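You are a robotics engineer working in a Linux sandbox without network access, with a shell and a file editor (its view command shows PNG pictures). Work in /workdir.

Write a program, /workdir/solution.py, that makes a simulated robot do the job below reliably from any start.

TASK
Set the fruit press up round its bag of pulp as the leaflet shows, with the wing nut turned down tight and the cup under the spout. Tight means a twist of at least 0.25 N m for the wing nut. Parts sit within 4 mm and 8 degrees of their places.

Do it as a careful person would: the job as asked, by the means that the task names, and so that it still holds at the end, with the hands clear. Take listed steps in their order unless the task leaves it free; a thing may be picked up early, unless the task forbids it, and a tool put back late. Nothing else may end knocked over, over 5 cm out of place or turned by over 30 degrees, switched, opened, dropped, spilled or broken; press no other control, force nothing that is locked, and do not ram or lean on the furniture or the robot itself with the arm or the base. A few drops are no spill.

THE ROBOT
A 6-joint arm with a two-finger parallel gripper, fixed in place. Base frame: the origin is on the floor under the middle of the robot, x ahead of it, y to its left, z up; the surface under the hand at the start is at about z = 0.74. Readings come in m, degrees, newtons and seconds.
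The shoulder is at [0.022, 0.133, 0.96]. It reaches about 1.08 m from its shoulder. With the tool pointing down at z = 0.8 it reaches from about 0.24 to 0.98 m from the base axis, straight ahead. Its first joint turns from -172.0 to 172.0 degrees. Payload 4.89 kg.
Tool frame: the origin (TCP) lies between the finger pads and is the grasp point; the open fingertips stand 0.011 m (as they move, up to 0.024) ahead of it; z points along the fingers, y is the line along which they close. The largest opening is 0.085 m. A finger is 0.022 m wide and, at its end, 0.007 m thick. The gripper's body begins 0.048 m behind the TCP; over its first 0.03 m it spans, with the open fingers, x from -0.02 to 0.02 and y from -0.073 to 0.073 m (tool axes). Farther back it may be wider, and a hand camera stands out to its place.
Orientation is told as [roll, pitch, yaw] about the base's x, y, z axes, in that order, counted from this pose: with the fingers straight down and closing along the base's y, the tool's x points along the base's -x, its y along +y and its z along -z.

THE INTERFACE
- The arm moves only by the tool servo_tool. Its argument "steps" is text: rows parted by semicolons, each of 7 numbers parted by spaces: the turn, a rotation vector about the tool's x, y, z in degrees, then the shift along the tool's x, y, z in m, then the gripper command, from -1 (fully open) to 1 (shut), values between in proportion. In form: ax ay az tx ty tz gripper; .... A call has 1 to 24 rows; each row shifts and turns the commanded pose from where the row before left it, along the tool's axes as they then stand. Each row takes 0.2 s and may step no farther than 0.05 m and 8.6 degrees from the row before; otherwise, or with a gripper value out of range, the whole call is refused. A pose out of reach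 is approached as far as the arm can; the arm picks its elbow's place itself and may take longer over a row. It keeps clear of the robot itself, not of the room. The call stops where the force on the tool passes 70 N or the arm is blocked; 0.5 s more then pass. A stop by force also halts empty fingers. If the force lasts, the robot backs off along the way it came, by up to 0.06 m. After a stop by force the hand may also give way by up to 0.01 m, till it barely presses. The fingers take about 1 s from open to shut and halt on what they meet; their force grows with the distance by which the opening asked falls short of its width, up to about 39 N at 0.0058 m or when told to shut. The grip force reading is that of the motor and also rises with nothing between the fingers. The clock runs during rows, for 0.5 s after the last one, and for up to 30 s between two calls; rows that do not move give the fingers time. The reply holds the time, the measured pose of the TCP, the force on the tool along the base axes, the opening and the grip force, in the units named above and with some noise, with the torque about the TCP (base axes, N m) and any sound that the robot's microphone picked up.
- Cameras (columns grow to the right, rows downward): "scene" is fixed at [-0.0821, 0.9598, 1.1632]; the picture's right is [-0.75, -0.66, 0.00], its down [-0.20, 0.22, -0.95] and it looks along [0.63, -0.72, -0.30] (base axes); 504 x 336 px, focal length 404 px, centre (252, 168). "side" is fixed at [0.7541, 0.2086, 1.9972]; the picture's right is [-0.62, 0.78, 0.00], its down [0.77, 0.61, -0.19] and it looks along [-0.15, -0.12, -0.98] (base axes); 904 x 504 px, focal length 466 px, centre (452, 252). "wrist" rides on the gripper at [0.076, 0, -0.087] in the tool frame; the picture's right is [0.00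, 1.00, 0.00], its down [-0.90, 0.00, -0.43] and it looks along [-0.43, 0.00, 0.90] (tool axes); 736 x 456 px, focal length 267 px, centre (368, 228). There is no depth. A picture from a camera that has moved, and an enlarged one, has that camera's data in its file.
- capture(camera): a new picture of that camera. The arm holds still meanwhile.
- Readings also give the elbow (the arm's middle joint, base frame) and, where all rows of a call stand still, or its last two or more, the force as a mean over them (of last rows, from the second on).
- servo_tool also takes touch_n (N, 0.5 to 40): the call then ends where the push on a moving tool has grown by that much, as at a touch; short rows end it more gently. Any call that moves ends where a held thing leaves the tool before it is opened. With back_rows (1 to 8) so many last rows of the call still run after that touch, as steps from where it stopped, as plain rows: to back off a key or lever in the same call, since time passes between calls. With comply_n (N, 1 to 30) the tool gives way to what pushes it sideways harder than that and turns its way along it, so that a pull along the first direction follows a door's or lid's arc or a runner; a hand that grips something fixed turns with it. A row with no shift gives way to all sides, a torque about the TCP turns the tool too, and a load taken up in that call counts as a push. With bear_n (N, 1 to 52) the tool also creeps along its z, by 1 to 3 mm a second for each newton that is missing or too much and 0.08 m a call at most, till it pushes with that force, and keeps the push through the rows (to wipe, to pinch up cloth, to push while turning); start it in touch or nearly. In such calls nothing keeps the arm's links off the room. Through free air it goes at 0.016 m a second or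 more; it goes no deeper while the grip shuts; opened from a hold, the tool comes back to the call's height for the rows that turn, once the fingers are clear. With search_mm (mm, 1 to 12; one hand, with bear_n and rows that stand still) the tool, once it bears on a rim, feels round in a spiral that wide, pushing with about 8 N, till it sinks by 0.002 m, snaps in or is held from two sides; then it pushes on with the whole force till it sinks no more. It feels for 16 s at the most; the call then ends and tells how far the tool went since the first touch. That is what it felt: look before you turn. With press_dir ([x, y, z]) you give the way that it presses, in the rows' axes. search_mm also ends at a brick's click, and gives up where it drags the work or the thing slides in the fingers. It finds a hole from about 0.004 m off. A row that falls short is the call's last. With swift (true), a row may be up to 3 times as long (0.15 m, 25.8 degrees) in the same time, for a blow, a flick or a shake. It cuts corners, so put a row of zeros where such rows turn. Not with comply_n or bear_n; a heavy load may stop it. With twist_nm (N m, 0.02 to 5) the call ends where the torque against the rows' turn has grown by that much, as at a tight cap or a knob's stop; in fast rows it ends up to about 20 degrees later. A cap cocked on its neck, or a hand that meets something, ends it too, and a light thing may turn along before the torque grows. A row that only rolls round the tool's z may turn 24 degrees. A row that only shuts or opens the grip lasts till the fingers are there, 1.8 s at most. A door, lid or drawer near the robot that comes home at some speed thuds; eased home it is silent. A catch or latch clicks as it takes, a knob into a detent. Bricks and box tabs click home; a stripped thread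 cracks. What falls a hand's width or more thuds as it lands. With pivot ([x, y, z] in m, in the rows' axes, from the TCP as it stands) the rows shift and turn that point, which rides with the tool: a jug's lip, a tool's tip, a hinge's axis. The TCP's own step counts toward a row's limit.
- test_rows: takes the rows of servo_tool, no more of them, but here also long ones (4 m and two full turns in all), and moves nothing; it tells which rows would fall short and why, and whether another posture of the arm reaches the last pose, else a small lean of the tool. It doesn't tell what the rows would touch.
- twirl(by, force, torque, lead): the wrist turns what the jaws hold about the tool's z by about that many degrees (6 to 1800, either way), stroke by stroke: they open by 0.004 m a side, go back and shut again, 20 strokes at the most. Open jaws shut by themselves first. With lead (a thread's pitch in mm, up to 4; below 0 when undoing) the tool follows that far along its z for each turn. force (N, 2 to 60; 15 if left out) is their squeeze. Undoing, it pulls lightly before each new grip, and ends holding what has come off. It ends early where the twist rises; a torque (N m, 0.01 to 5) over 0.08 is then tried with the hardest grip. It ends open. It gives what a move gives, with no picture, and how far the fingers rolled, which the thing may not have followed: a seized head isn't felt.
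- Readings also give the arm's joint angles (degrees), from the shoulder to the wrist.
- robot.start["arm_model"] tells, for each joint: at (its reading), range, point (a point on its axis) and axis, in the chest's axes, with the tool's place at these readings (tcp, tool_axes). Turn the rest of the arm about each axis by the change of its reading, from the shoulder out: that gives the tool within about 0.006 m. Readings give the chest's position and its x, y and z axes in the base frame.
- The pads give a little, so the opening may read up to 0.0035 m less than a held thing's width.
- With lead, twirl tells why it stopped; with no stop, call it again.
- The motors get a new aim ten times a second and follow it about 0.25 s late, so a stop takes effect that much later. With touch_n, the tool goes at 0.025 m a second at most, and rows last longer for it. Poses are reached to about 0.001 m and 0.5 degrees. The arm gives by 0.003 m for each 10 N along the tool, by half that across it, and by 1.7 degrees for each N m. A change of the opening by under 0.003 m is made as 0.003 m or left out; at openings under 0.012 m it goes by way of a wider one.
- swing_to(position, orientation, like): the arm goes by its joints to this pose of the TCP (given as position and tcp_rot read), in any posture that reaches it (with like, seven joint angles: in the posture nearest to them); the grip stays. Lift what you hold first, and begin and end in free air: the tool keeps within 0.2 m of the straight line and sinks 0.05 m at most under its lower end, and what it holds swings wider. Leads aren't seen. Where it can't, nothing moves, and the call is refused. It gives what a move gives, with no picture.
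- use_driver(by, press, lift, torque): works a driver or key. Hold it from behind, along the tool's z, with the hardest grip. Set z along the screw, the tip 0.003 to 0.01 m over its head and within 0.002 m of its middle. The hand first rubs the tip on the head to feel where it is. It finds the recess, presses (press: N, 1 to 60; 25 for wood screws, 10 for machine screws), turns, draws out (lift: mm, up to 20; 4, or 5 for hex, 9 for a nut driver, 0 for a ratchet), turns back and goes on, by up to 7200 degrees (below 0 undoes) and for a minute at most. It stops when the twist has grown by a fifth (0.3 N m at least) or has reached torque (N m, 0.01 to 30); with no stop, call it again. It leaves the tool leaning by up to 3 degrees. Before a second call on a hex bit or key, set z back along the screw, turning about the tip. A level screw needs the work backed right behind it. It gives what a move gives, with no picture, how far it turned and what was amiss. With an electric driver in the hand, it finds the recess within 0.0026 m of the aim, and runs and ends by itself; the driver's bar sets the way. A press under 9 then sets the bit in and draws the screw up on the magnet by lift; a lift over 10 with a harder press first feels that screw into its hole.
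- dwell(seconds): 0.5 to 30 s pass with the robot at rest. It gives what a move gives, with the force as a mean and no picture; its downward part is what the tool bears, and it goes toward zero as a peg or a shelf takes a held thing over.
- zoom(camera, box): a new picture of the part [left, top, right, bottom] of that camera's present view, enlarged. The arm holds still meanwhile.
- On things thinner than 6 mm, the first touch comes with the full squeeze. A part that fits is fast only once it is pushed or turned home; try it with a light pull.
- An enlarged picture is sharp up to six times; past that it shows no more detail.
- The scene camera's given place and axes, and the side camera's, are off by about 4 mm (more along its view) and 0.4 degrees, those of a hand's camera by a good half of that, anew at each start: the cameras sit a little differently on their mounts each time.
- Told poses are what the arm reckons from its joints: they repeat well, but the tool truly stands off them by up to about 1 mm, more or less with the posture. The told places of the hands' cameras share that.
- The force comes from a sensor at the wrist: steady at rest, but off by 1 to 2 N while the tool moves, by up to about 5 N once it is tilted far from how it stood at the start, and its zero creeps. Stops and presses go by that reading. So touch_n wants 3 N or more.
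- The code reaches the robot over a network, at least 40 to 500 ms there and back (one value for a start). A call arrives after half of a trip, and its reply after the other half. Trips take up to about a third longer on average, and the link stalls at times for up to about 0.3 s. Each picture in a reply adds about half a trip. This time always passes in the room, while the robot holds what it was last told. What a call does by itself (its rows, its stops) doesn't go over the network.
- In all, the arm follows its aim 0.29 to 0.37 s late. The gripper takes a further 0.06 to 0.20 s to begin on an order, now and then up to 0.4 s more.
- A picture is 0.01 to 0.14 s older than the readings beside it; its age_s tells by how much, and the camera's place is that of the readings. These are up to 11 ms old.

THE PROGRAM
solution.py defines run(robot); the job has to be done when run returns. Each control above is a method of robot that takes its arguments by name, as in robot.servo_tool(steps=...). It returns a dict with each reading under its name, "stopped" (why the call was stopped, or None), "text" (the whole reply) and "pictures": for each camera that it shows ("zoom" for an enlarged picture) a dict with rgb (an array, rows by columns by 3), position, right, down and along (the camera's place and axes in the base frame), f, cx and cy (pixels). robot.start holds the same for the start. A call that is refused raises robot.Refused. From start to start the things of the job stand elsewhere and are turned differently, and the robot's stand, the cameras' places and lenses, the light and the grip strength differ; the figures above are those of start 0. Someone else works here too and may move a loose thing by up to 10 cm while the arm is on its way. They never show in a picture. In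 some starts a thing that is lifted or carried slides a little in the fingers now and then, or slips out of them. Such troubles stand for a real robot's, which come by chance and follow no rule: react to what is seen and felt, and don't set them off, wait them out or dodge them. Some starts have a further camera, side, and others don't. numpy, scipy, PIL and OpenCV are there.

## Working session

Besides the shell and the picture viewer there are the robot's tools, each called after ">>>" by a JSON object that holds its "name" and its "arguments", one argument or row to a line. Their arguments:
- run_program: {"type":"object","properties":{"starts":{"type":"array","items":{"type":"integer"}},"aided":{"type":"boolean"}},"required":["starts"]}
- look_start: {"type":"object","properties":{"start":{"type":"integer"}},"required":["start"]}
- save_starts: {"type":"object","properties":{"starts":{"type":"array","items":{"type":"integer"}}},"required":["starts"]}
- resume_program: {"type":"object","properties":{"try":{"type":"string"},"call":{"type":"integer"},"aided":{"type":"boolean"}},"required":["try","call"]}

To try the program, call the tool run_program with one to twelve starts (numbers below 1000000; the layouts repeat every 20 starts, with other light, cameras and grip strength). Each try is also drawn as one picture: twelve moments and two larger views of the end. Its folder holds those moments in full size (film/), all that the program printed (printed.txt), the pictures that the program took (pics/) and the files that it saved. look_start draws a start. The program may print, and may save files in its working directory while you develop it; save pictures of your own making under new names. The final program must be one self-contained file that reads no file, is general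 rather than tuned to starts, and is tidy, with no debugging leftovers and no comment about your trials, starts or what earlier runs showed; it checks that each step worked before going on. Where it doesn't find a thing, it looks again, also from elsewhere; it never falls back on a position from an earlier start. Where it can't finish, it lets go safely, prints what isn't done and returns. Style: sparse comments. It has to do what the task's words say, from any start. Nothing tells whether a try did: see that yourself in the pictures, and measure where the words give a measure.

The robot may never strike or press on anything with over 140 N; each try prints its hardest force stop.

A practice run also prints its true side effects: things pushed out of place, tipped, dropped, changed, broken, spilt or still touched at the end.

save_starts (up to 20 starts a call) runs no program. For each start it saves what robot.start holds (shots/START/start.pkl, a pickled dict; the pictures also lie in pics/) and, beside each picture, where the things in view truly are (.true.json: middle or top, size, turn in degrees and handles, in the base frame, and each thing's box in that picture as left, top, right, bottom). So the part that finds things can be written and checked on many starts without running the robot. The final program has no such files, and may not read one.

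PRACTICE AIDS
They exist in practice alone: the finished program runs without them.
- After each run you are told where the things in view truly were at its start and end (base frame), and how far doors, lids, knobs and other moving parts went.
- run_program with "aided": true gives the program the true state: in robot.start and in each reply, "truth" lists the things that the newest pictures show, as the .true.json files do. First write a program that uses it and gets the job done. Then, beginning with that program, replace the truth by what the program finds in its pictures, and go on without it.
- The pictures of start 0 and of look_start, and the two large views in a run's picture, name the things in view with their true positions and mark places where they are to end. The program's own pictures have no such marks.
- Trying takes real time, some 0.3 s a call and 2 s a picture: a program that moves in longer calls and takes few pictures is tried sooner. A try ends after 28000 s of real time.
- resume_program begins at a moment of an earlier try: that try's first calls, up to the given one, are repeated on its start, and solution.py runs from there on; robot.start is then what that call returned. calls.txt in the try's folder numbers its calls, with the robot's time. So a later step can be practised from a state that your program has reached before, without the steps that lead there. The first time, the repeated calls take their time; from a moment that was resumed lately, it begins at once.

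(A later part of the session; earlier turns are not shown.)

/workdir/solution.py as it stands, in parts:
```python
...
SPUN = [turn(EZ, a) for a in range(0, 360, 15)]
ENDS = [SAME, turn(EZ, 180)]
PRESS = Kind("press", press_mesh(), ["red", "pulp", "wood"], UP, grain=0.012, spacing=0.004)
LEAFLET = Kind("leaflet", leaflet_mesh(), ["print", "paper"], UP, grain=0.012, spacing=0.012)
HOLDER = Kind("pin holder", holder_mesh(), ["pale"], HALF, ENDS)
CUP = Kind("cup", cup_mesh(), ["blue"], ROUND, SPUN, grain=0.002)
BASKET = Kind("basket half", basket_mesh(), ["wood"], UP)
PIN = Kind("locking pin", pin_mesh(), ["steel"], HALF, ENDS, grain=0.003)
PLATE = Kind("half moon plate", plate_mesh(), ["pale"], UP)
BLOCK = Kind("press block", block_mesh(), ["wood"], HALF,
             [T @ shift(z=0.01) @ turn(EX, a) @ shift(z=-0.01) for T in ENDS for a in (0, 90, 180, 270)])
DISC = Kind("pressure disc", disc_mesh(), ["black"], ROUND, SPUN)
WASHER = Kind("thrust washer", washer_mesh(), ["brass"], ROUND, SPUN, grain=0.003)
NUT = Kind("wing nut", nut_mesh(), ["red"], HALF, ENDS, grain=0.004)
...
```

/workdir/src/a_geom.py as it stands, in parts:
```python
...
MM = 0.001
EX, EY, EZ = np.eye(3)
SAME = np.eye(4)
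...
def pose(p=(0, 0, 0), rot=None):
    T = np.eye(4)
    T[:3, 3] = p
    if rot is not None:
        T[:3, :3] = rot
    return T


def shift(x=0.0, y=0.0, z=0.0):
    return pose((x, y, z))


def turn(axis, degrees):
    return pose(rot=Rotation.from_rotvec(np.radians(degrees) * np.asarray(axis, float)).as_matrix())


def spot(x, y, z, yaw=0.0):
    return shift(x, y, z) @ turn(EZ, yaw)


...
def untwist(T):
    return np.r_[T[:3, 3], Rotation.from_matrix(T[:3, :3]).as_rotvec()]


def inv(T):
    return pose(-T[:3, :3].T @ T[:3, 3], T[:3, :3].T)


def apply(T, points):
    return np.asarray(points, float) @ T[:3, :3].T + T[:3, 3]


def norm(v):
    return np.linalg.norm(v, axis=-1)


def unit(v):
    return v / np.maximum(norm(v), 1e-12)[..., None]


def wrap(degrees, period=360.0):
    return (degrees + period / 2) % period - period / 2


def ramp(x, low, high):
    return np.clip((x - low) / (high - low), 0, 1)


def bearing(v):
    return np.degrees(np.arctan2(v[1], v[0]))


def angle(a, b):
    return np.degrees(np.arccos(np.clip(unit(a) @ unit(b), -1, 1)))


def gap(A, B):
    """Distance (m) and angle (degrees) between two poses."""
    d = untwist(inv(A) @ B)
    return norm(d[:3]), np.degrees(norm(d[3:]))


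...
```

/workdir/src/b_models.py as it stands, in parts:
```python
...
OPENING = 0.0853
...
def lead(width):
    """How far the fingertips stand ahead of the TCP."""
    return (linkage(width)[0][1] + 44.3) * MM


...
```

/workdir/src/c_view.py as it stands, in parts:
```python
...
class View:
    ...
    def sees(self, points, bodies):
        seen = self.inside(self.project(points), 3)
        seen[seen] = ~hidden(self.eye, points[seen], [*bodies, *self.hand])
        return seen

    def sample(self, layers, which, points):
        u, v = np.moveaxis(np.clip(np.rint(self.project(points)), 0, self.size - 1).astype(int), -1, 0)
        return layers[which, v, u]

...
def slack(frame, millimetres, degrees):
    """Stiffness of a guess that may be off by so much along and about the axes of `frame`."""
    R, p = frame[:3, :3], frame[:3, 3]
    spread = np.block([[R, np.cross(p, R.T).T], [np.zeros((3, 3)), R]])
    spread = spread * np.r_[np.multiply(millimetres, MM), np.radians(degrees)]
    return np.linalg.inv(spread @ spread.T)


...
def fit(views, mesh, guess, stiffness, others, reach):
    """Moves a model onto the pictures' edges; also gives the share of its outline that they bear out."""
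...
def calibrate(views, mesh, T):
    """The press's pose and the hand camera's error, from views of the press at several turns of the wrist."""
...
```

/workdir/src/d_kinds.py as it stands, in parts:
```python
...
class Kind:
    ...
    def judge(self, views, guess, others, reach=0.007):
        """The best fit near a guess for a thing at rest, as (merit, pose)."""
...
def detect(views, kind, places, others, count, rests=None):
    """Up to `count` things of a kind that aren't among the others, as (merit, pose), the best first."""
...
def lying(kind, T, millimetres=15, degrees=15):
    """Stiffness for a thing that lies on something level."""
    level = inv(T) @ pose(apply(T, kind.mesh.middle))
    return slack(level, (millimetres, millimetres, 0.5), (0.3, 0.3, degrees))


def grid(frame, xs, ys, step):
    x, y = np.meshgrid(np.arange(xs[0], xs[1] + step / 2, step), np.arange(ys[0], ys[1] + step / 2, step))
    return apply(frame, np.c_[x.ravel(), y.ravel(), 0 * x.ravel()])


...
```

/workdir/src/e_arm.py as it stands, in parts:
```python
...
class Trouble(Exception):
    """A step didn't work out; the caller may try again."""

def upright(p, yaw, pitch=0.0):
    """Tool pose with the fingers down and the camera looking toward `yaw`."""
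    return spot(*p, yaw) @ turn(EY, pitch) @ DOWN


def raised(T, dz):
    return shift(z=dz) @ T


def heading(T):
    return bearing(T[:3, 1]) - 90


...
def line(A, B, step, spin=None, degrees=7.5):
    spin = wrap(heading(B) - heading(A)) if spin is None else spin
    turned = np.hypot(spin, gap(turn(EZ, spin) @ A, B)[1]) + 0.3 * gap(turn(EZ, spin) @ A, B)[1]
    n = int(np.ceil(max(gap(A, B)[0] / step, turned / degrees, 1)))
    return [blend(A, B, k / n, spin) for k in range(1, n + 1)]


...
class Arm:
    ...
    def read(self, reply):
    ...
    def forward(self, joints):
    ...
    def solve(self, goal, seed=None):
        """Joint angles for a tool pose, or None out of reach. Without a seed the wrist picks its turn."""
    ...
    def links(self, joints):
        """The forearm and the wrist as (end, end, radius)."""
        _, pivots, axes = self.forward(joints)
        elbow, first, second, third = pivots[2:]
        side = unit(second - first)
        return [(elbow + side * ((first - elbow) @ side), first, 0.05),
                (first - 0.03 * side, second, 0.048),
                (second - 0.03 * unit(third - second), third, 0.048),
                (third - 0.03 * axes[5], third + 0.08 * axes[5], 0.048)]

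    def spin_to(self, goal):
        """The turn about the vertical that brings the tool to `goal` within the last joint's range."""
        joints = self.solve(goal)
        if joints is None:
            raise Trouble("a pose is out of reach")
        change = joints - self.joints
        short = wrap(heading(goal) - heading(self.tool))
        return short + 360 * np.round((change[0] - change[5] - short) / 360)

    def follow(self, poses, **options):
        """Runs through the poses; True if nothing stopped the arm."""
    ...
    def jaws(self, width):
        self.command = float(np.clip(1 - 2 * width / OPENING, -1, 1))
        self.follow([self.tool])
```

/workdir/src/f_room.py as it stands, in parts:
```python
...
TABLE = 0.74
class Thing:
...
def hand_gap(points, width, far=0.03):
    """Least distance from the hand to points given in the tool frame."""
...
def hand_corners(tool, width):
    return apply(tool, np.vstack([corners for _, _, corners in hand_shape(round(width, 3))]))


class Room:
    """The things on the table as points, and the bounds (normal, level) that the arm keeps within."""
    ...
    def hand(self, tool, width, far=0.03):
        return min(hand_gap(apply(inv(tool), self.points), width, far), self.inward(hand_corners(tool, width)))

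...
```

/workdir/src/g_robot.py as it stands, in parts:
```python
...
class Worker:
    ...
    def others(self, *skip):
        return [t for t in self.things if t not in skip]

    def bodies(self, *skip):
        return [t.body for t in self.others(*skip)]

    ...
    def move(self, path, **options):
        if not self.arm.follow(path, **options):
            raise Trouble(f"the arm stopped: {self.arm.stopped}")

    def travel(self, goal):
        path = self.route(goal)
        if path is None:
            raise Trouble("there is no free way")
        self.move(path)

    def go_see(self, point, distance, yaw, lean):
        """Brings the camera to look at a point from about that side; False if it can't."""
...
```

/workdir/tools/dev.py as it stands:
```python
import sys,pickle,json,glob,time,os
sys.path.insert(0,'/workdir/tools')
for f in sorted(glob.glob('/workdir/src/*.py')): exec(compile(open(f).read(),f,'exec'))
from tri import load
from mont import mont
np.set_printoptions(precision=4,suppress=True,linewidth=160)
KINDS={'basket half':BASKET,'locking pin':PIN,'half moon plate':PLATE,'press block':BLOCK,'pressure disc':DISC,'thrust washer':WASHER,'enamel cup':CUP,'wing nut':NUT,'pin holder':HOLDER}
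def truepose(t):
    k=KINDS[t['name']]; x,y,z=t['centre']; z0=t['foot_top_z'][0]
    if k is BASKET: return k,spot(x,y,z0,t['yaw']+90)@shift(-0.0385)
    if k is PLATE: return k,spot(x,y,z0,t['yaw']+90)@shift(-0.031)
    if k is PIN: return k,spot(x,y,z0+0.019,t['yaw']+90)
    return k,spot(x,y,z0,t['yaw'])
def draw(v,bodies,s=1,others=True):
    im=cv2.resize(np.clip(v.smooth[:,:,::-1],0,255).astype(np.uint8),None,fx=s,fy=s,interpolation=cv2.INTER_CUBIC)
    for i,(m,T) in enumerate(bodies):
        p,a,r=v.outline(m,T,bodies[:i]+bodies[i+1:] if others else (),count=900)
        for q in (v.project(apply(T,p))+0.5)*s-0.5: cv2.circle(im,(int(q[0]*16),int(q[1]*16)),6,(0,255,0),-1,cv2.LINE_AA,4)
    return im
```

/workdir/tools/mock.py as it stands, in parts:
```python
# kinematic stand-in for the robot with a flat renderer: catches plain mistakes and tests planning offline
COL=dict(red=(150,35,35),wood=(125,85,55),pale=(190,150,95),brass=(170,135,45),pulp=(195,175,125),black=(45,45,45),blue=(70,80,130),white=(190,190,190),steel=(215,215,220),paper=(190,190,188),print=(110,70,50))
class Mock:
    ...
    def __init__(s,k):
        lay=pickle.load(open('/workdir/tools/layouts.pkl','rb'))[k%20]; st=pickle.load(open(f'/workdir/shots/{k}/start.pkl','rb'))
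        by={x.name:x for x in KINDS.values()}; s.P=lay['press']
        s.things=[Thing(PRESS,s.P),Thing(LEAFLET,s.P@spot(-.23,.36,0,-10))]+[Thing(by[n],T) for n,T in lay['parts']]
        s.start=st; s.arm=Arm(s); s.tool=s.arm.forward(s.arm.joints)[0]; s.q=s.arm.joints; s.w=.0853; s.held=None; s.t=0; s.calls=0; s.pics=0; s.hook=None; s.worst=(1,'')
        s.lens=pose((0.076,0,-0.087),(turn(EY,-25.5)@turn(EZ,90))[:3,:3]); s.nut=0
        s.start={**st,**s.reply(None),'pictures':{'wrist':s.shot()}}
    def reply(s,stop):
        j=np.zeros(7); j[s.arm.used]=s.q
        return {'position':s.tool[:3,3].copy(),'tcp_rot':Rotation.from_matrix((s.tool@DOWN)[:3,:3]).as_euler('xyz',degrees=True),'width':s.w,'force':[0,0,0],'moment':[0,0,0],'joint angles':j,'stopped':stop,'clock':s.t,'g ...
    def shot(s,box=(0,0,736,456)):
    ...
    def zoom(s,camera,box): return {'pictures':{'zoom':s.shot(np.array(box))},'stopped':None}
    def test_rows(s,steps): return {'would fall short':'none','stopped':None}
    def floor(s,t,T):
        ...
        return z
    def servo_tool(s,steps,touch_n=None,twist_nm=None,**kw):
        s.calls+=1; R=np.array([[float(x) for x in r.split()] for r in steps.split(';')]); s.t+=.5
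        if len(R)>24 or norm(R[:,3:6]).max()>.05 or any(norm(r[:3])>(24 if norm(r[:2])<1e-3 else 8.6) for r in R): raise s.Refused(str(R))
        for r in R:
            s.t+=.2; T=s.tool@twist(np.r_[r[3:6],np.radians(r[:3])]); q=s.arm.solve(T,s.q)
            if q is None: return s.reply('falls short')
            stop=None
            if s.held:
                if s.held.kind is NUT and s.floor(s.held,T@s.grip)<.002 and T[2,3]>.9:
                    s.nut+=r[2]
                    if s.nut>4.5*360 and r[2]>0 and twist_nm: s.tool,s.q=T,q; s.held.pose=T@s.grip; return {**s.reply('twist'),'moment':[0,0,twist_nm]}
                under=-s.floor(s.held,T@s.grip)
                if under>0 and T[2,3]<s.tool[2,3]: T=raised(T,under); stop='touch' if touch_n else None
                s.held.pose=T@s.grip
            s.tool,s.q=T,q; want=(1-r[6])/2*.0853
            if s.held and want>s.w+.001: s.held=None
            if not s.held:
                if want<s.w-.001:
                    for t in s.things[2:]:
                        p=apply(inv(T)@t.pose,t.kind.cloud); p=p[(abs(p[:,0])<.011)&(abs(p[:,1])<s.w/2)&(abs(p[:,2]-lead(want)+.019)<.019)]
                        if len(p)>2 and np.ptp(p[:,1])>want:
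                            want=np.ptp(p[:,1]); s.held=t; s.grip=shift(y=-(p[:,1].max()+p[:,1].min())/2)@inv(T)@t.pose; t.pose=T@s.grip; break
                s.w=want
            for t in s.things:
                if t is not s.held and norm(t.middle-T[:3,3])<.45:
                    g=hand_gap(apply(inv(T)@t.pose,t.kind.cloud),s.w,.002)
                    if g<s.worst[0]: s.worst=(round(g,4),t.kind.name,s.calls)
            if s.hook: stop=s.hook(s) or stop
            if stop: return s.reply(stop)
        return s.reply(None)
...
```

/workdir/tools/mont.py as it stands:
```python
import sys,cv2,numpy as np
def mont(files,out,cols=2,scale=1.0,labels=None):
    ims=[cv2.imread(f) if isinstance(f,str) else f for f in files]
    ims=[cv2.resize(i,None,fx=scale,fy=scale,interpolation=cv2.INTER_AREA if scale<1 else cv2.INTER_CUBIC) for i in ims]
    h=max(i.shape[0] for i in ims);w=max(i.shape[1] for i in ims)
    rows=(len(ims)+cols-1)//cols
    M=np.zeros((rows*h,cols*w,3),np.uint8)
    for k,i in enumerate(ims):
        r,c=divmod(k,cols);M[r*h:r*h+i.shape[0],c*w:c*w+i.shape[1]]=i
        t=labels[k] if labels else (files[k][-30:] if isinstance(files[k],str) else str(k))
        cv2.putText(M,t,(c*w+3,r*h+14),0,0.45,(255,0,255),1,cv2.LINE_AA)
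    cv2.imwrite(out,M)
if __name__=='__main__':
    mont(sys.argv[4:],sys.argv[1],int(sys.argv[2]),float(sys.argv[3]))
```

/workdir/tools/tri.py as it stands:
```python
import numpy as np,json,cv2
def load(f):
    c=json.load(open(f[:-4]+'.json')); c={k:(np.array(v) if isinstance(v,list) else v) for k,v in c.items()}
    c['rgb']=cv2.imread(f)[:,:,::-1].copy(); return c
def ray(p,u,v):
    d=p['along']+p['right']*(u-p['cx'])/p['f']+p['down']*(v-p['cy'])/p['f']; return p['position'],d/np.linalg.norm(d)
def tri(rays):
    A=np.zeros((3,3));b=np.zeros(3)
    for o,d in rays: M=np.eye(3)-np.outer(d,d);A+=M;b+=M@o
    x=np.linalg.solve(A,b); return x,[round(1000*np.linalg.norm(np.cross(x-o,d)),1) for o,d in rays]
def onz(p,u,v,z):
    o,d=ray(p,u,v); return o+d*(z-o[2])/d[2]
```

```bash
cd /workdir && cat > src/f_steps.py <<'E'
# ---------------------------------------------------------------- grasps and the leaflet's steps

class Grasp:
    """Jaws closing along `across` on a spot of a thing, the fingertips `bite` past it."""

    def __init__(self, kind, across, way, width, middle, bite, cost):
        self.kind, self.width, self.cost = kind, width, cost
        self.pads = shift(z=lead(width) - bite)
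        self.pose = pose(middle, np.column_stack([np.cross(across, way), across, way])) @ inv(self.pads)

    @cached_property
    def fits(self):
        points = apply(inv(self.pose), self.kind.cloud)
        return all(hand_gap(points, self.width + more, 0.002) > 0.001 for more in (0.004, 0.016))


def grasps(kind, across, width, spots, bites, cost=0.0):
    """Grasps from all round the closing axis; spots are (x, y, z, cost) and bites (depth, cost), in mm."""
    leans = (0, 10, -10, 15, -15, 20, -20, 25, -25, 30, -30, 37, -37, 45)
    ways = [turn(across, quarter + lean)[:3, :3] @ -EZ for quarter in (0, 90, 180, 270) for lean in leans]
    return [Grasp(kind, side * across, way, width * MM, np.array(s[:3]) * MM, bite * MM, cost + s[3] + extra)
            for side in (1, -1) for way in ways for s in spots for bite, extra in bites]


def both_ways(offsets, scale):
    return [(side * d, (d / scale) ** 2) for d in offsets for side in ((1, -1) if d else (1,))]


@lru_cache
def grasps_for(kind):
    if kind is CUP:
        return grasps(kind, EY, 56.2, [(0, 0, 31, 0)], [(8, 0), (2, 0.5)])
    if kind is BASKET:
        slats = [(turn(EZ, 19.75 * k), cost) for k, cost in both_ways((0, 1, 2), 1.2)]
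        return [g for T, cost in slats
                for g in grasps(kind, T[:3, 0], 10.1, [(*apply(T, (70.1, 0, 78)), cost)], [(11, 0), (7, 0.6)])]
    if kind is PIN:
        return (grasps(kind, EY, 6, [(0, 0, 20, 0)], [(5, 0), (2, 0.6)])
                + grasps(kind, EX, 21.8, [(0, 0, 20, 0)], [(5, 0), (2, 0.6)], 0.5))
    if kind is PLATE:
        spots = [(31, y, 19, cost) for y, cost in both_ways((0, 8, 15, 21, 28), 32)]
        return grasps(kind, EX, 15, spots, [(6.5, 0), (4, 0.15), (1.5, 0.5)])
    if kind is BLOCK:
        spots = [(x, 0, 10, cost) for x, cost in both_ways((0, 10, 17, 23, 30), 32)]
        return grasps(kind, EY, 20, spots, [(6, 0), (3, 0.1), (0, 0.5)])
    aside = both_ways((0, 6), 15)
    if kind is DISC:
        return grasps(kind, EY, 34, [(x, 0, 12, cost) for x, cost in aside], [(4, 0), (2, 0.3), (0, 0.8)])
    if kind is WASHER:
        return grasps(kind, EY, 38, [(x, 0, 4.5, cost) for x, cost in aside], [(3, 0), (1.5, 0.3), (0, 0.8)])
    return grasps(kind, EY, 32, [(0, 0, 13, 0)], [(8, 0), (4, 0.3)])


class Step:
    """A part's place on the press and the way there, as offsets from that place (mm)."""

    def __init__(self, name, kind, place, yaw, way):
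        self.name, self.kind = name, kind
        self.target = spot(*np.multiply(place, MM), yaw)
        self.way = [shift(*np.multiply(offset, MM)) for offset in way]


def onto_spindle(name, kind, z):
    return Step(name, kind, (0, 0, z), 0, [(0, 0, 250 - z), (0, 0, 238 - z)])


INTO_TRAY, INTO_EYES = [(14, 0, 66), (0.5, 0, 18)], [(0, 0, 42), (0, 0, 24)]
INTO_BASKET, ONTO_STACK = [(16, 0, 64), (0, 0, 42)], [(0, 12, 45), (0, 0, 8)]
STEPS = [Step("cup", CUP, (150, 0, 9.6), 0, [(42, 0, 14), (36, 0, 3), (0, 0, 3)]),
         Step("back basket half", BASKET, (0, 0, 66.7), 180, INTO_TRAY),
         Step("front basket half", BASKET, (0, 0, 66.7), 0, INTO_TRAY),
         Step("left pin", PIN, (0, -83.6, 142.7), 0, INTO_EYES),
         Step("right pin", PIN, (0, 83.6, 142.7), 0, INTO_EYES),
         Step("back plate", PLATE, (-1.2, 0, 119), 180, INTO_BASKET),
         Step("front plate", PLATE, (1.2, 0, 119), 0, INTO_BASKET),
         Step("left lower block", BLOCK, (0, -25, 144.8), 180, ONTO_STACK),
         Step("right lower block", BLOCK, (0, 25, 144.8), 0, ONTO_STACK),
         Step("back upper block", BLOCK, (-24.5, 0, 164.8), 90, ONTO_STACK),
         Step("front upper block", BLOCK, (24.5, 0, 164.8), -90, ONTO_STACK),
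         onto_spindle("pressure disc", DISC, 184.8),
         onto_spindle("thrust washer", WASHER, 202.8),
         onto_spindle("wing nut", NUT, 211.8)]


E
cat > src/h_find.py <<'E'
class Finder(Worker):
    """Finds the press and the parts."""

    COUNTS = {BASKET: 2, PLATE: 2, HOLDER: 1, BLOCK: 4, NUT: 1, DISC: 1, WASHER: 1, CUP: 1}

    def on_press(self, x, y, z=0.0):
        return apply(self.press.pose, (x, y, z))

    @property
    def back(self):
        return bearing(-self.press.pose[:3, 0])

    def of_kind(self, kind):
        return [t for t in self.things if t.kind is kind]

    def find_press(self):
        first = 0.7 * bearing(self.arm.tool[:3, 3])
        floor = grid(shift(z=TABLE), (-0.6, 1.1), (-1.1, 1.1), PRESS.grain)
        for yaw in first + np.array([0, -40, 40, -80, 80]):
            if not self.go_see(apply(turn(EZ, yaw), (0.6, 0, TABLE)), 0.68, yaw, 20):
                continue
            for merit, T in detect([self.look()], PRESS, floor, [], 1):
                if merit > 0.2 and self.measure_press(T):
                    return
        raise Trouble("the press wasn't found")

    def measure_press(self, guess):
        """Looks at the press from above at three turns of the wrist."""
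        self.things = [Thing(PRESS, guess)]
        middle, yaw = guess[:3, 3], bearing(guess[:3, 3])
        around = middle + [(x, y, z) for x in (-0.16, 0.16) for y in (-0.16, 0.16) for z in (0, 0.06)]
        views = []
        for turned in (-115, 0, 115):
            self.travel(upright(middle + 0.34 * EZ, yaw + turned))
            views.append(self.look(around))
        found = detect(views, PRESS, grid(guess, (-0.06, 0.06), (-0.06, 0.06), PRESS.grain), [], 1)
        self.things = []
        if not found or found[0][0] < 0.3:
            return False
        T, self.mount = calibrate(views, PRESS.mesh, found[0][1])
        self.press = Thing(PRESS, spot(*T[:3, 3], bearing(T[:3, 0])))
        self.things = [self.press]
        beside = grid(T, (-0.12, 0.16), (-0.22, 0.22), 0.008)
        logs = np.vstack([np.log(v.sample(v.smooth[None], 0, beside[v.sees(beside, self.bodies())]) + 6) for v in views])
        self.grey = np.median(logs[np.ptp(logs - np.median(logs, 0), axis=1) < 0.15], 0)
        return True

    def find_leaflet(self):
        self.go_see(self.on_press(-0.15, 0, 0.1), 0.6, self.back, 35)
        places = grid(self.press.pose, (-0.6, 0.2), (-0.7, 0.7), LEAFLET.grain)
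        found = detect([self.look()], LEAFLET, places, self.bodies(), 1)
        self.things += [Thing(LEAFLET, T) for merit, T in found if merit > 0.12]

    def gather(self, views, kinds, centre, xs, ys):
        """Adds whatever is still missing of these kinds and shows in the views."""
        for kind in kinds:
            missing = self.COUNTS[kind] - len(self.of_kind(kind))
            if missing > 0:
                found = detect(views, kind, grid(centre, xs, ys, kind.grain), self.bodies(), missing)
                self.things += [Thing(kind, T) for merit, T in found if merit > 0.48]

    def missing(self):
        return [kind for kind, count in self.COUNTS.items() if len(self.of_kind(kind)) < count]

    def view_of(self, x, y, distance, yaw, lean):
        self.go_see(self.on_press(x, y), distance, yaw, lean)
        return self.look(grid(self.press.pose @ shift(x, y), (-0.25, 0.25), (-0.27, 0.27), 0.09))

    def survey(self):
        """Looks over both halves of the table, then closer wherever something may hide."""
        whole = self.press.pose, (-0.35, 0.28), (-0.68, 0.68)
        for side in (1, -1):
            outward = bearing(side * self.press.pose[:3, 1])
            views = [self.view_of(0.05, side * 0.33, 0.55, self.back, 15), self.view_of(0, side * 0.3, 0.55, outward, 15)]
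            self.gather(views, self.COUNTS, *whole)
        for x, y in [(x, side * y) for y in (0.25, 0.47) for side in (-1, 1) for x in (0.14, -0.14)] + [(0.16, 0)]:
            if self.missing():
                self.gather([self.view_of(x, y, 0.4, self.back, 0)], self.missing(), *whole)
        for holder in self.of_kind(HOLDER):
            self.things += [Thing(PIN, holder.pose @ spot(x, 0, 0.025, 90)) for x in (0.0218, -0.0218)]
        points = apply(inv(self.press.pose), np.vstack([apply(t.pose, t.kind.mesh.points) for t in self.things]))
        for way in (-EX, EY, -EY):
            normal = self.press.pose[:3, :3] @ way
            self.bounds.append((normal, normal @ self.press.pose[:3, 3] + max((points @ way).max() + 0.1, 0.4)))


E
cat > src/i_hand.py <<'E'
# ---------------------------------------------------------------- picking and placing

WIDE, EASED = 0.016, 0.007


def awkwardness(tools):
    """Cost of tool poses by their lean, their camera's slant and the turn of the wrist."""
    lean = np.degrees(np.arccos(np.clip(-tools[..., 2, 2], -1, 1)))
    slant = np.degrees(np.arccos(np.clip(0.43 * tools[..., 2, 0] - 0.9 * tools[..., 2, 2], -1, 1)))
    wrist = wrap(np.degrees(np.arctan2(-tools[..., 0, 1], tools[..., 1, 1]) - np.arctan2(tools[..., 1, 3], tools[..., 0, 3])))
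    return np.where(lean > 52, np.inf, (lean / 32) ** 2 + (slant / 70) ** 2 + (wrist / 230) ** 4)


def cheapest(costs, extra):
    """The index with the least cost plus extra(index), and that sum."""
    best = (None, np.inf)
    for k in np.argsort(costs):
        if costs[k] >= best[1]:
            break
        total = costs[k] + extra(k)
        if total < best[1]:
            best = (k, total)
    return best


class Handler(Finder):
    def crowding(self, room, stops):
        """Cost of passing through (tool pose, opening) stops; infinite where one isn't possible."""
        least, joints = 0.01, None
        for tool, width in stops:
            if hand_corners(tool, width)[:, 2].min() < TABLE + 0.0012:
                return np.inf
            least = room.hand(tool, width, least)
            if least < 0.0015:
                return np.inf
        bent = 0.0
        for tool, _ in (stops[0], stops[-1]):
            joints = self.arm.solve(tool, joints)
            if joints is None or room.links(self.arm.links(joints)) < 0.012:
                return np.inf
            bent = max(bent, ramp(joints[2], 40, 15), ramp(abs(joints[5]), 155, 172))
        return 2 * ramp(least, 0.008, 0.0015) ** 2 + bent

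    def plan(self, thing, target, way, shunned=()):
        """The best (grasp, twin to pick it as, twin to place it as), or None."""
        options = [g for g in grasps_for(thing.kind) if g not in shunned]
        twins = np.array(thing.kind.twins)
        held = twins[None] @ np.array([g.pose for g in options])[:, None]
        picks, places = awkwardness(thing.pose @ held), awkwardness(target @ held)
        room = Room(self.others(thing), self.bounds)
        chosen = {}

        def taking(tool, width):
            return self.crowding(room, [(tool, width), (tool, width + WIDE), (raised(tool, 0.06), width + WIDE)])

        def leaving(local, width):
            stops = [(target @ local, width + EASED), (target @ local, width), (raised(target @ local, 0.025), width + EASED)]
            return self.crowding(room, stops + [(target @ offset @ local, width) for offset in way[::-1]])

        def extra(k):
            grasp = options[k]
            if not grasp.fits:
                return np.inf
            j, placing = cheapest(places[k], lambda n: leaving(held[k, n], grasp.width))
            if j is None:
                return np.inf
            i, picking = cheapest(picks[k], lambda n: taking(thing.pose @ held[k, n], grasp.width))
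            chosen[k] = (grasp, twins[i], twins[j])
            return picking + placing - picks[k].min() - places[k].min()

        k, _ = cheapest(np.array([g.cost for g in options]) + picks.min(1) + places.min(1), extra)
        return None if k is None else chosen[k]

    def points_of(self, *things):
        return np.vstack([apply(t.pose, t.kind.mesh.points) for t in things])

    def recheck(self, thing):
        """Looks at a resting thing again; True if it is still about there."""
        if thing.kind is PIN:
            holder = self.of_kind(HOLDER)[0]
            local = inv(holder.pose) @ thing.pose
            merit, T = HOLDER.judge([self.look(self.points_of(holder, thing))], holder.pose, self.bodies(holder), 0.004)
            if merit > 0.35:
                holder.pose, thing.pose = T, T @ local
            return merit > 0.35
        merit, T = thing.kind.judge([self.look(self.points_of(thing))], thing.pose, self.bodies(thing), 0.005)
        if merit > 0.4:
            thing.pose = T
        return merit > 0.4

    def pick(self, thing, grasp, twin):
        arm = self.arm
        arm.command = jaw_command(grasp.width + WIDE)
        thing.pose = thing.pose @ twin
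        top = self.points_of(thing)[:, 2].max()
        rise = max(0.03, top + 0.018 - hand_corners(thing.pose @ grasp.pose, grasp.width)[:, 2].min())
        self.travel(raised(thing.pose @ grasp.pose, rise))
        if not self.recheck(thing):
            raise Moved(thing)
        goal = thing.pose @ grasp.pose
        self.move(line(arm.tool, raised(goal, rise), 0.01) + line(raised(goal, rise), goal, 0.004) + [goal], touch_n=5)
        self.trim(goal)
        arm.jaws(0)
        if not grasp.width - 0.0045 < arm.width < grasp.width + 0.004:
            raise Trouble(f"the {thing.kind.name} isn't in the fingers")
        self.held, self.grasp = thing, grasp
        self.grip = inv(arm.tool) @ thing.pose
        self.grip[1, 3] = inv(grasp.pose)[1, 3]
        self.move(line(arm.tool, raised(arm.tool, 0.03), 0.008))

    def trim(self, goal):
        if gap(self.arm.tool, goal)[0] > 0.0006:
            self.move([goal, goal])

    def sight_load(self, view):
        """Measures how the held thing sits in the fingers."""
        thing, pads = self.held, self.arm.tool @ self.grasp.pads
        stiffness = slack(inv(thing.pose) @ pads, (1.5, 0.6, 1.5), (1, 3, 1.5))
        T, support = fit([view], thing.kind.mesh, thing.pose, stiffness, self.bodies(thing), 0.003)
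        thing.pose, self.grip = T, inv(self.arm.tool) @ T
        return support

    def sight_press(self, view):
        """The press as it appears from this posture of the arm."""
        stiffness = slack(SAME, (1.2, 1.2, 0.6), (0.05, 0.05, 0.2))
        return fit([view], PRESS.mesh, self.press.pose, stiffness, self.bodies(self.press), 0.003)[0]

    def sight_place(self, view, step):
        press = self.sight_press(view)
        if step.kind is not PIN:
            return press @ step.target
        place, eyes = press @ step.target, []
        for half in self.of_kind(BASKET):
            T, _ = fit([view], BASKET.mesh, half.pose, lying(BASKET, half.pose, 1.5, 1), self.bodies(half), 0.003)
            both = apply(inv(place) @ T, [(0.011, y, 0) for y in (0.0836, -0.0836)])
            eyes.append(both[np.abs(both[:, 1]).argmin()])
        return place @ spot(*np.mean(eyes, 0)[:2], 0, wrap(bearing(eyes[0] - eyes[1]), 180))

    def lower(self, goal):
        """Goes straight down to a little past the goal; how far above it something was felt."""
        start = self.arm.tool
        drop = start[2, 3] - goal[2, 3]
        depths = [0.0]
        while depths[-1] < drop + 0.004:
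            depths.append(depths[-1] + (0.004 if 0.012 < depths[-1] < drop - 0.007 else 0.0014))
        self.arm.follow([raised(goal, drop - d) for d in depths[1:]], touch_n=4)
        return self.arm.tool[2, 3] - goal[2, 3]

    def bring(self, step, twin):
        """Carries the held thing along the step's way; its place as seen from there."""
        place = self.press.pose @ step.target
        self.travel(place @ step.way[0] @ twin @ inv(self.grip))
        near = apply(place, [(x, y, z) for x in (-0.1, 0.1) for y in (-0.1, 0.1) for z in (-0.02, 0.02)])
        for offset in step.way[1:] + step.way[-1:]:
            self.held.pose = self.arm.tool @ self.grip
            view = self.look(np.vstack([near, self.points_of(self.held), self.press.pose[:3, 3] + 0.07 * EZ]))
            self.sight_load(view)
            place = self.sight_place(view, step)
            goal = place @ offset @ twin @ inv(self.grip)
            self.move(line(self.arm.tool, goal, 0.004) + [goal], touch_n=5)
        return place

    def release(self):
        arm, thing = self.arm, self.held
        thing.pose = arm.tool @ self.grip
        arm.jaws(self.grasp.width + EASED)
        self.held = None
        self.move(line(arm.tool, raised(arm.tool, 0.02), 0.005) + line(raised(arm.tool, 0.02), raised(arm.tool, 0.06), 0.015)
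                  + [raised(arm.tool, 0.06)])

    def misfit(self, thing, step):
        """How far (m, degrees) a thing is seen to be from its place."""
        view = self.look(np.vstack([self.points_of(thing), apply(self.press.pose, PRESS.mesh.points)[::40]]))
        stiffness = slack(pose(thing.kind.mesh.middle), (2, 2, 1), (2, 2, 4))
        T, support = fit([view], thing.kind.mesh, thing.pose, stiffness, self.bodies(thing), 0.003)
        press = self.sight_press(view)
        thing.pose = self.press.pose @ inv(press) @ T
        off = inv(press @ step.target) @ T
        turned = min(gap(off, twin)[1] for twin in thing.kind.twins)
        if thing.kind.twins is SPUN or thing.kind is NUT:
            turned = angle(off[:3, 2], EZ)
        twin = min(thing.kind.twins, key=lambda t: gap(off, t)[1])
        return norm(apply(off, thing.kind.mesh.middle) - apply(twin, thing.kind.mesh.middle)), turned, support


E
cat > src/j_job.py <<'E'
# ---------------------------------------------------------------- the job

PITCH, TIGHT = 0.004, 0.42


class Job(Handler):
    def stroke(self, degrees, stride, torque):
        """Turns the held nut down about the spindle; how far it went."""
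        start, axis = self.arm.tool, self.arm.tool @ self.grip
        about = pose(axis[:3, 3])
        turns = np.linspace(0, degrees, 1 + int(np.ceil(degrees / stride)))[1:]
        self.arm.follow([about @ spot(0, 0, -PITCH * a / 360, -a) @ inv(about) @ start for a in turns], twist_nm=torque)
        self.held.pose = self.arm.tool @ self.grip
        return wrap(heading(start) - heading(self.arm.tool) - 170) + 170

    def regrip(self, nut):
        arm = self.arm
        self.grasp = grasps_for(NUT)[0]
        nut.pose = arm.tool @ self.grip
        arm.jaws(self.grasp.width + WIDE)
        self.held = None
        self.move(line(arm.tool, raised(arm.tool, 0.032), 0.012))
        level = spot(*nut.pose[:3, 3], bearing(nut.pose[:3, 0]))
        goals = [(arm.solve(T), T) for T in (level @ twin @ self.grasp.pose for twin in ENDS)]
        goal = min(((q[5], T) for q, T in goals if q is not None), key=lambda g: g[0])[1]
        above = raised(goal, 0.032)
        self.move(line(arm.tool, above, 0.02, arm.spin_to(above)) + [above])
        view = self.look(np.vstack([self.points_of(nut), self.points_of(*self.of_kind(BASKET))]))
        T, support = fit([view], NUT.mesh, nut.pose, slack(SAME, (1, 1, 1.5), (1, 1, 6)), self.bodies(nut), 0.004)
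        goal = pose(T[:3, 3] - level[:3, 3]) @ goal
        nut.pose = T
        self.move(line(arm.tool, goal, 0.005) + [goal], touch_n=6)
        arm.jaws(0)
        self.held, self.grip = nut, inv(arm.tool) @ pose(T[:3, 3] * EZ + arm.tool[:3, 3] * (1, 1, 0), T[:3, :3])

    def screw(self, nut):
        arm = self.arm
        for _ in range(16):
            rest = arm.moment[2]
            self.stroke(min(180, arm.limits[5, 1] - 4 - arm.joints[5]), 8, 0.15)
            while arm.stopped and arm.joints[5] < arm.limits[5, 1] - 15:
                if abs(arm.moment[2] - rest) > TIGHT - 0.05:
                    return
                self.stroke(12, 1, max(0.05, TIGHT - abs(arm.moment[2] - rest)))
                arm.stopped = True
            self.regrip(nut)
        raise Trouble("the wing nut doesn't come tight")

    def do(self, step):
        target = self.press.pose @ step.target
        loose = [t for t in self.of_kind(step.kind) if not t.step]
        thing = min(loose, key=lambda t: norm(t.middle - target[:3, 3]))
        grasp, taken, twin = self.plan(thing, target, step.way)
        self.pick(thing, grasp, taken)
        place = self.bring(step, twin)
        self.lower(place @ twin @ inv(self.grip))
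        if step.kind is NUT:
            self.screw(thing)
        self.release()
        self.misfit(thing, step)
        thing.step = step

    def work(self):
        self.find_press()
        self.find_leaflet()
        self.survey()
        for step in STEPS:
            self.do(step)
        self.go_see(self.on_press(0.03, 0, 0.1), 0.4, self.back, 12)
        self.look()


def run(robot):
    Job(robot).work()
E
python3 - <<'E'
s=open('/workdir/src/e_arm.py').read()
s=s.replace('''def upright(''','''class Moved(Trouble):
    """A thing isn't where it was last seen."""


def jaw_command(width):
    return float(np.clip(1 - 2 * width / OPENING, -1, 1))


def upright(''').replace("self.command = float(np.clip(1 - 2 * width / OPENING, -1, 1))","self.command = jaw_command(width)")
open('/workdir/src/e_arm.py','w').write(s)
E
cat > tools/x_trace.py <<'E'
import pickle,time,traceback
LOG=[]
def log(*a): LOG.append(' '.join(str(x) for x in a))
def mm(v,d=1): return np.round(np.asarray(v,float)*1000,d).tolist()
def dd(A,B):
    d=inv(A)@B; return f'{mm(d[:3,3])}{np.round(np.degrees(untwist(d)[3:]),1).tolist()}'.replace(' ','')
class Rec:
    def __init__(s,r): s.r=r; s.start=r.start; s.Refused=r.Refused; s.n=0; s.calls=[]; s.truth=None; s.job=None
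    def __getattr__(s,name):
        def f(**k):
            s.n+=1; r=getattr(s.r,name)(**k); s.truth=r.get('truth') or s.truth
            s.calls.append((name,k,{a:b for a,b in r.items() if a!='pictures'}))
            if name=='test_rows' and 'row' in str(r.get('would fall short')): log('   ',s.n,'TEST',r['text'][:200])
            if name in('servo_tool','dwell'):
                extra={a:b for a,b in k.items() if a!='steps'}; snd=[f'{a}={b}' for a,b in r.items() if 'sound' in a or 'heard' in a]
                if r['stopped'] or snd or 'twist_nm' in k: log('   ',s.n,f"t{r['clock']:.0f}",extra,'STOP' ,str(r['stopped'])[:110],'z',mm(r['position'][2]-.74),'F',r['force'],'M',r['moment'],'w',mm(r['width']),*snd)
            return r
        return f
def traced(job,rec):
    def wrapm(name,after):
        old=getattr(job,name,None)
        if old is None: return
        def f(*a,**k):
            pre=dict(grip=job.grip,t=time.time(),poses={t:t.pose for t in job.things})
            try: r=old(*a,**k)
            except Trouble as e:
                if not getattr(e,'logged',0): log('  !',rec.n,name,type(e).__name__,str(e)[:120]); e.logged=1
                raise
            m=after(r,pre,*a,**k)
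            if m: log(' ',rec.n,name,m)
            return r
        setattr(job,name,f)
    def plan(r,pre,thing,target,*a,**k):
        if r is None: return 'none'
        g,i,j=r[:3]; A,B=thing.pose@i@g.pose,target@j@g.pose
        return f'w{mm(g.width)} at{mm((g.pose@g.pads)[:3,3],0)} bite{mm(lead(g.width)-g.pads[2,3])} lean {angle(A[:3,2],-EZ):.0f}/{angle(B[:3,2],-EZ):.0f} {time.time()-pre["t"]:.1f}s'
    wrapm('plan',plan)
    wrapm('recheck',lambda r,pre,t,*a,**k:f'{r} {dd(pre["poses"][t],t.pose)}')
    wrapm('pick',lambda r,pre,*a,**k:f'w{mm(job.arm.width)} F{job.arm.force.tolist()}')
    wrapm('sight_load',lambda r,pre,*a,**k:f'{r:.2f} {dd(job.grasp.pads@SAME,job.grip@job.grasp.pose@job.grasp.pads)}')
    wrapm('sight_place',lambda r,pre,v,st,*a,**k:dd(job.press.pose@st.target,r))
    wrapm('lower',lambda r,pre,*a,**k:mm(r))
    wrapm('misfit',lambda r,pre,t,st,*a,**k:f'{mm(r[0])} {r[1]:.1f} {r[2]:.2f} at{mm(apply(inv(job.press.pose),t.pose[:3,3]))}')
    wrapm('regrip',lambda r,pre,n,*a,**k:f'nut{mm(apply(inv(job.press.pose),n.pose[:3,3]))} w{mm(job.arm.width)} j{job.arm.joints[5]}')
    wrapm('survey',lambda r,pre,*a,**k:f'missing {[k.name for k in job.missing()]} mount {dd(SAME,job.mount)} press {mm(job.press.pose[:3,3])} {job.back:.1f} leaf {len(job.of_kind(LEAFLET))}')
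    for name in ('travel','move','bring','screw','release'): wrapm(name,lambda *a,**k:None)
    old=job.do
    def do(step,*a,**k): log('==',rec.n,step.name); return old(step,*a,**k)
    job.do=do
    look=job.look; job.shots=[]
    def lk(*a,**k):
        v=look(*a,**k); job.shots.append(dict(n=rec.n,tool=job.arm.tool,width=job.arm.width,mount=job.mount,grey=job.grey,things=[(t.kind.name,t.pose) for t in job.things],held=job.things.index(job.held) if job.held else None)); return v
    job.look=lk
def run(robot):
    rec=Rec(robot); job=Job(rec); traced(job,rec)
    try: job.work()
    except Exception: log(traceback.format_exc()[-900:]); print('EXC',traceback.format_exc()[-150:])
    open('log.txt','w').write('\n'.join(LOG)+'\n'); pickle.dump(dict(calls=rec.calls,shots=job.shots,start={k:v for k,v in robot.start.items() if k!='pictures'},things=[(t.kind.name,t.pose) for t in job.things]),open('rec.pkl','wb'))
    return job
E
cat > tools/runmock.py <<'E'
exec(open('/workdir/tools/dev.py').read()); exec(open('/workdir/tools/mock.py').read()); exec(compile(open('/workdir/tools/x_trace.py').read(),'x_trace','exec'))
for k in map(int,sys.argv[1:]):
    os.makedirs(f'/tmp/mock{k}',exist_ok=True); os.chdir(f'/tmp/mock{k}'); LOG.clear(); t0=time.time(); m=Mock(k); job=run(m)
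    print(k,f'done {sum(bool(t.step) for t in job.things)} t{m.t:.0f} calls{m.calls} pics{m.pics} real{time.time()-t0:.0f}',m.worst,flush=True)
E
python3 tools/runmock.py 0; grep -v sight_ /tmp/mock0/log.txt | grep -v -e STOP -e recheck -e ' pick ' -e lower | cut -c1-170 | head -70
```

```text
Traceback (most recent call last):
  File "/workdir/tools/runmock.py", line 3, in <module>
    os.makedirs(f'/tmp/mock{k}',exist_ok=True); os.chdir(f'/tmp/mock{k}'); LOG.clear(); t0=time.time(); m=Mock(k); job=run(m)
                                                                                                          ~~~~^^^
  File "<string>", line 11, in __init__
  File "<string>", line 25, in shot
KeyError: np.str_('brown')
grep: /tmp/mock0/log.txt: No such file or directory
```

```bash
cd /workdir && sed -i 's/wood=(125,85,55)/brown=(125,87,62),slat=(160,115,76)/; s/pale=(190,150,95)/pale=(190,149,98)/; s/blue=(70,80,130)/blue=(110,115,150)/' tools/mock.py && python3 tools/runmock.py 0; grep -e == -e plan -e '!' -e survey -e Error -e File /tmp/mock0/log.txt | cut -c1-150 | paste -sd' ' | sed 's/== /\n/g' | tr -s ' '
```

```text
EXC ne 53, in do
    grasp, taken, twin = self.plan(thing, target, step.way)
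    ^^^^^^^^^^^^^^^^^^
TypeError: cannot unpack non-iterable NoneType object

0 done 5 t166 calls65 pics32 real34 (0.002, 'press', 1)
 30 survey missing [] mount [0.0,-0.0,-0.0][0.0,-0.0,-0.0] press [630.9, 96.4, 739.9] 0.1 leaf 1 
30 cup 30 plan w56.2 at[0.0, 0.0, 31.0] bite2.0 lean 45/45 11.5s 
49 back basket half 49 plan w10.1 at[70.0, 0.0, 78.0] bite11.0 lean 20/20 0.1s 
66 front basket half 66 plan w10.1 at[70.0, 0.0, 78.0] bite11.0 lean 20/20 0.0s 
83 left pin 83 plan w6.0 at[0.0, 0.0, 20.0] bite2.0 lean 0/0 0.6s 
100 right pin 100 plan w6.0 at[0.0, 0.0, 20.0] bite2.0 lean 0/0 0.6s 
116 back plate 116 plan none File "x_trace", line 56, in run File "/workdir/src/j_job.py", line 68, in work File "x_trace", line 48, in do File "/workdir/src/j_job.py", line 53, in do grasp, taken, twin = self.plan(thing, target, step.way) TypeError: cannot unpack non-iterable NoneType object
```

```bash
cd /workdir && cat > /tmp/e.py <<'E'
exec(open('/workdir/tools/dev.py').read())
P=spot(0,0,.74)
def show(si,tw,flt):
    st=STEPS[si]; things=[Thing(PRESS,P)]+[Thing(s.kind,P@s.target) for s in STEPS[:si]]; room=Room(things,[]); out=[]
    for g in grasps_for(st.kind):
        T=P@st.target@tw@g.pose
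        if angle(T[:3,2],-EZ)<40 and flt(g,T):
            pts=apply(inv(g.pose),g.kind.cloud)
            out.append((round(angle(T[:3,2],-EZ)),np.round((g.pose@g.pads)[:3,3]*1000).astype(int).tolist(),round((lead(g.width)-g.pads[2,3])*1000),[round(1000*x,1) for x in (hand_gap(pts,g.width+.004),hand_gap(pts,g.width+.016),room.hand(T,g.width),room.hand(T,g.width+EASED))]))
    out.sort(key=lambda o:-min(o[3][2:])+o[0]*.05-(o[3][0]>1)*10); print(st.name); [print('  ',o) for o in out[:8:2]]
show(0,turn(EZ,180),lambda g,T:True); show(5,SAME,lambda g,T:True); show(7,SAME,lambda g,T:True); show(3,SAME,lambda g,T:True)
E
python3 /tmp/e.py
```

```text
cup
   (0, [0, 0, 31], 8, [np.float64(1.9), np.float64(7.9), np.float64(16.1), np.float64(18.2)])
   (0, [0, 0, 31], 2, [np.float64(1.9), np.float64(7.9), np.float64(16.1), np.float64(19.6)])
   (37, [0, 0, 31], 2, [np.float64(1.9), np.float64(7.9), np.float64(17.8), np.float64(19.6)])
   (30, [0, 0, 31], 2, [np.float64(1.9), np.float64(7.9), np.float64(17.3), np.float64(20.6)])
back plate
   (10, [31, -21, 19], 2, [np.float64(2.0), np.float64(6.4), np.float64(5.2), np.float64(2.9)])
   (10, [31, -21, 19], 2, [np.float64(2.0), np.float64(6.4), np.float64(5.2), np.float64(2.9)])
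   (10, [31, -21, 19], 4, [np.float64(2.0), np.float64(4.0), np.float64(5.1), np.float64(2.8)])
   (10, [31, -21, 19], 4, [np.float64(2.0), np.float64(4.0), np.float64(5.1), np.float64(2.8)])
left lower block
   (15, [-23, 0, 10], 0, [np.float64(2.0), np.float64(8.0), np.float64(7.2), np.float64(6.0)])
   (20, [23, 0, 10], 0, [np.float64(2.0), np.float64(8.0), np.float64(6.2), np.float64(6.2)])
   (20, [23, 0, 10], 0, [np.float64(2.0), np.float64(8.0), np.float64(6.2), np.float64(6.2)])
   (15, [23, 0, 10], 0, [np.float64(2.0), np.float64(8.0), np.float64(7.2), np.float64(5.9)])
left pin
   (37, [0, 0, 20], 2, [np.float64(2.1), np.float64(8.1), np.float64(11.5), np.float64(12.3)])
   (30, [0, 0, 20], 2, [np.float64(2.1), np.float64(8.1), np.float64(11.0), np.float64(12.0)])
   (25, [0, 0, 20], 2, [np.float64(2.1), np.float64(8.1), np.float64(10.4), np.float64(11.3)])
   (20, [0, 0, 20], 2, [np.float64(2.1), np.float64(8.1), np.float64(9.8), np.float64(10.6)])
```

```bash
cd /workdir && cat > /tmp/e.py <<'E'
exec(open('/workdir/tools/dev.py').read()); exec(open('/workdir/tools/mock.py').read())
m=Mock(0); arm=Arm(m); room=Room(m.things[:2],[])
for T in (upright(apply(m.P,(.15,0,.05)),0),upright(apply(m.P,(0,0,.15)),0)):
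    q=arm.solve(T); print(q); print(apply(inv(m.P),arm.forward(q)[1]).round(3).tolist())
    print([round(float(room.links([l])),3) for l in arm.links(q)])
E
python3 /tmp/e.py
```

```text
[ -5.222   15.2809 134.3207 149.6032  89.998   -5.222 ]
[[0.571, 0.095, 0.22], [0.558, -0.042, 0.22], [0.459, 0.099, 0.63], [0.262, 0.117, 0.292], [0.25, -0.009, 0.292], [0.15, -0.0, 0.192]]
[0.05, 0.052, 0.052, -0.009]
[ -3.8016  19.8531 105.6922 125.5464  89.9981  -3.8016]
[[0.571, 0.095, 0.22], [0.562, -0.043, 0.22], [0.427, 0.098, 0.62], [0.108, 0.12, 0.392], [0.1, -0.007, 0.392], [-0.0, -0.0, 0.292]]
[0.05, 0.052, 0.01, -0.047]
```

```bash
cd /workdir && python3 - <<'E'
s=open('/workdir/src/e_arm.py').read()
a=s.index('        return [(elbow + side'); b=s.index('    def spin_to')
s=s[:a]+'''        corner = third + axes[5] * ((second - third) @ axes[5])
        return [(elbow + side * ((first - elbow) @ side), first, 0.05),
                (first - 0.03 * side, second, 0.048),
                (second - 0.03 * unit(corner - second), corner, 0.048),
                (corner - 0.03 * axes[5], corner + 0.05 * axes[5], 0.048)]

'''+s[b:]
open('/workdir/src/e_arm.py','w').write(s)
E
cat > tools/brief.sh <<'E'
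#!/bin/bash
grep -e == -e plan -e '!' -e survey -e Error -e TEST $1 | cut -c1-130 | sed -E 's/^ *[0-9]+ //; s/\.0\b//g' | paste -sd' ' | sed 's/== /\n/g' | tr -s ' '
E
chmod +x tools/brief.sh; python3 tools/runmock.py 0; tools/brief.sh /tmp/mock0/log.txt
```

```text
EXC  in f
  File "/workdir/src/j_job.py", line 47, in screw
    raise Trouble("the wing nut doesn't come tight")
Trouble: the wing nut doesn't come tight

0 done 13 t981 calls772 pics83 real103 (np.float64(-0.0035), 'wing nut', 745)
survey missing [] mount [0,-0,-0][0,-0,-0] press [630.9, 96.4, 739.9] 0.1 leaf 1 
30 cup plan w56.2 at[0, 0, 31] bite8 lean 0/0 0.0s 
49 back basket half plan w10.1 at[70, 0, 78] bite11 lean 20/20 0.1s 
65 front basket half plan w10.1 at[70, 0, 78] bite11 lean 20/20 0.0s 
82 left pin plan w6 at[0, 0, 20] bite2 lean 0/0 0.5s 
99 right pin plan w6 at[0, 0, 20] bite2 lean 0/0 0.5s 
115 back plate plan w15 at[31, 21, 19] bite4 lean 10/10 2.8s 
132 front plate plan w15 at[31, -21, 19] bite4 lean 10/10 2.3s 
150 left lower block plan w20 at[23, 0, 10] bite0 lean 15/15 9.6s 
168 right lower block plan w20 at[23, 0, 10] bite0 lean 15/15 9.1s 
185 back upper block plan w20 at[30, 0, 10] bite3 lean 10/10 5.6s 
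201 front upper block plan w20 at[30, 0, 10] bite3 lean 10/10 5.7s 
219 pressure disc plan w34 at[0, 0, 12] bite4 lean 0/0 1.1s 
236 thrust washer plan w38 at[0, 0, 5] bite1.5 lean 0/0 26.4s 
252 wing nut plan w32 at[0, 0, 13] bite4 lean 0/0 0.2s ! 892 screw Trouble the wing nut doesn't come tight
```

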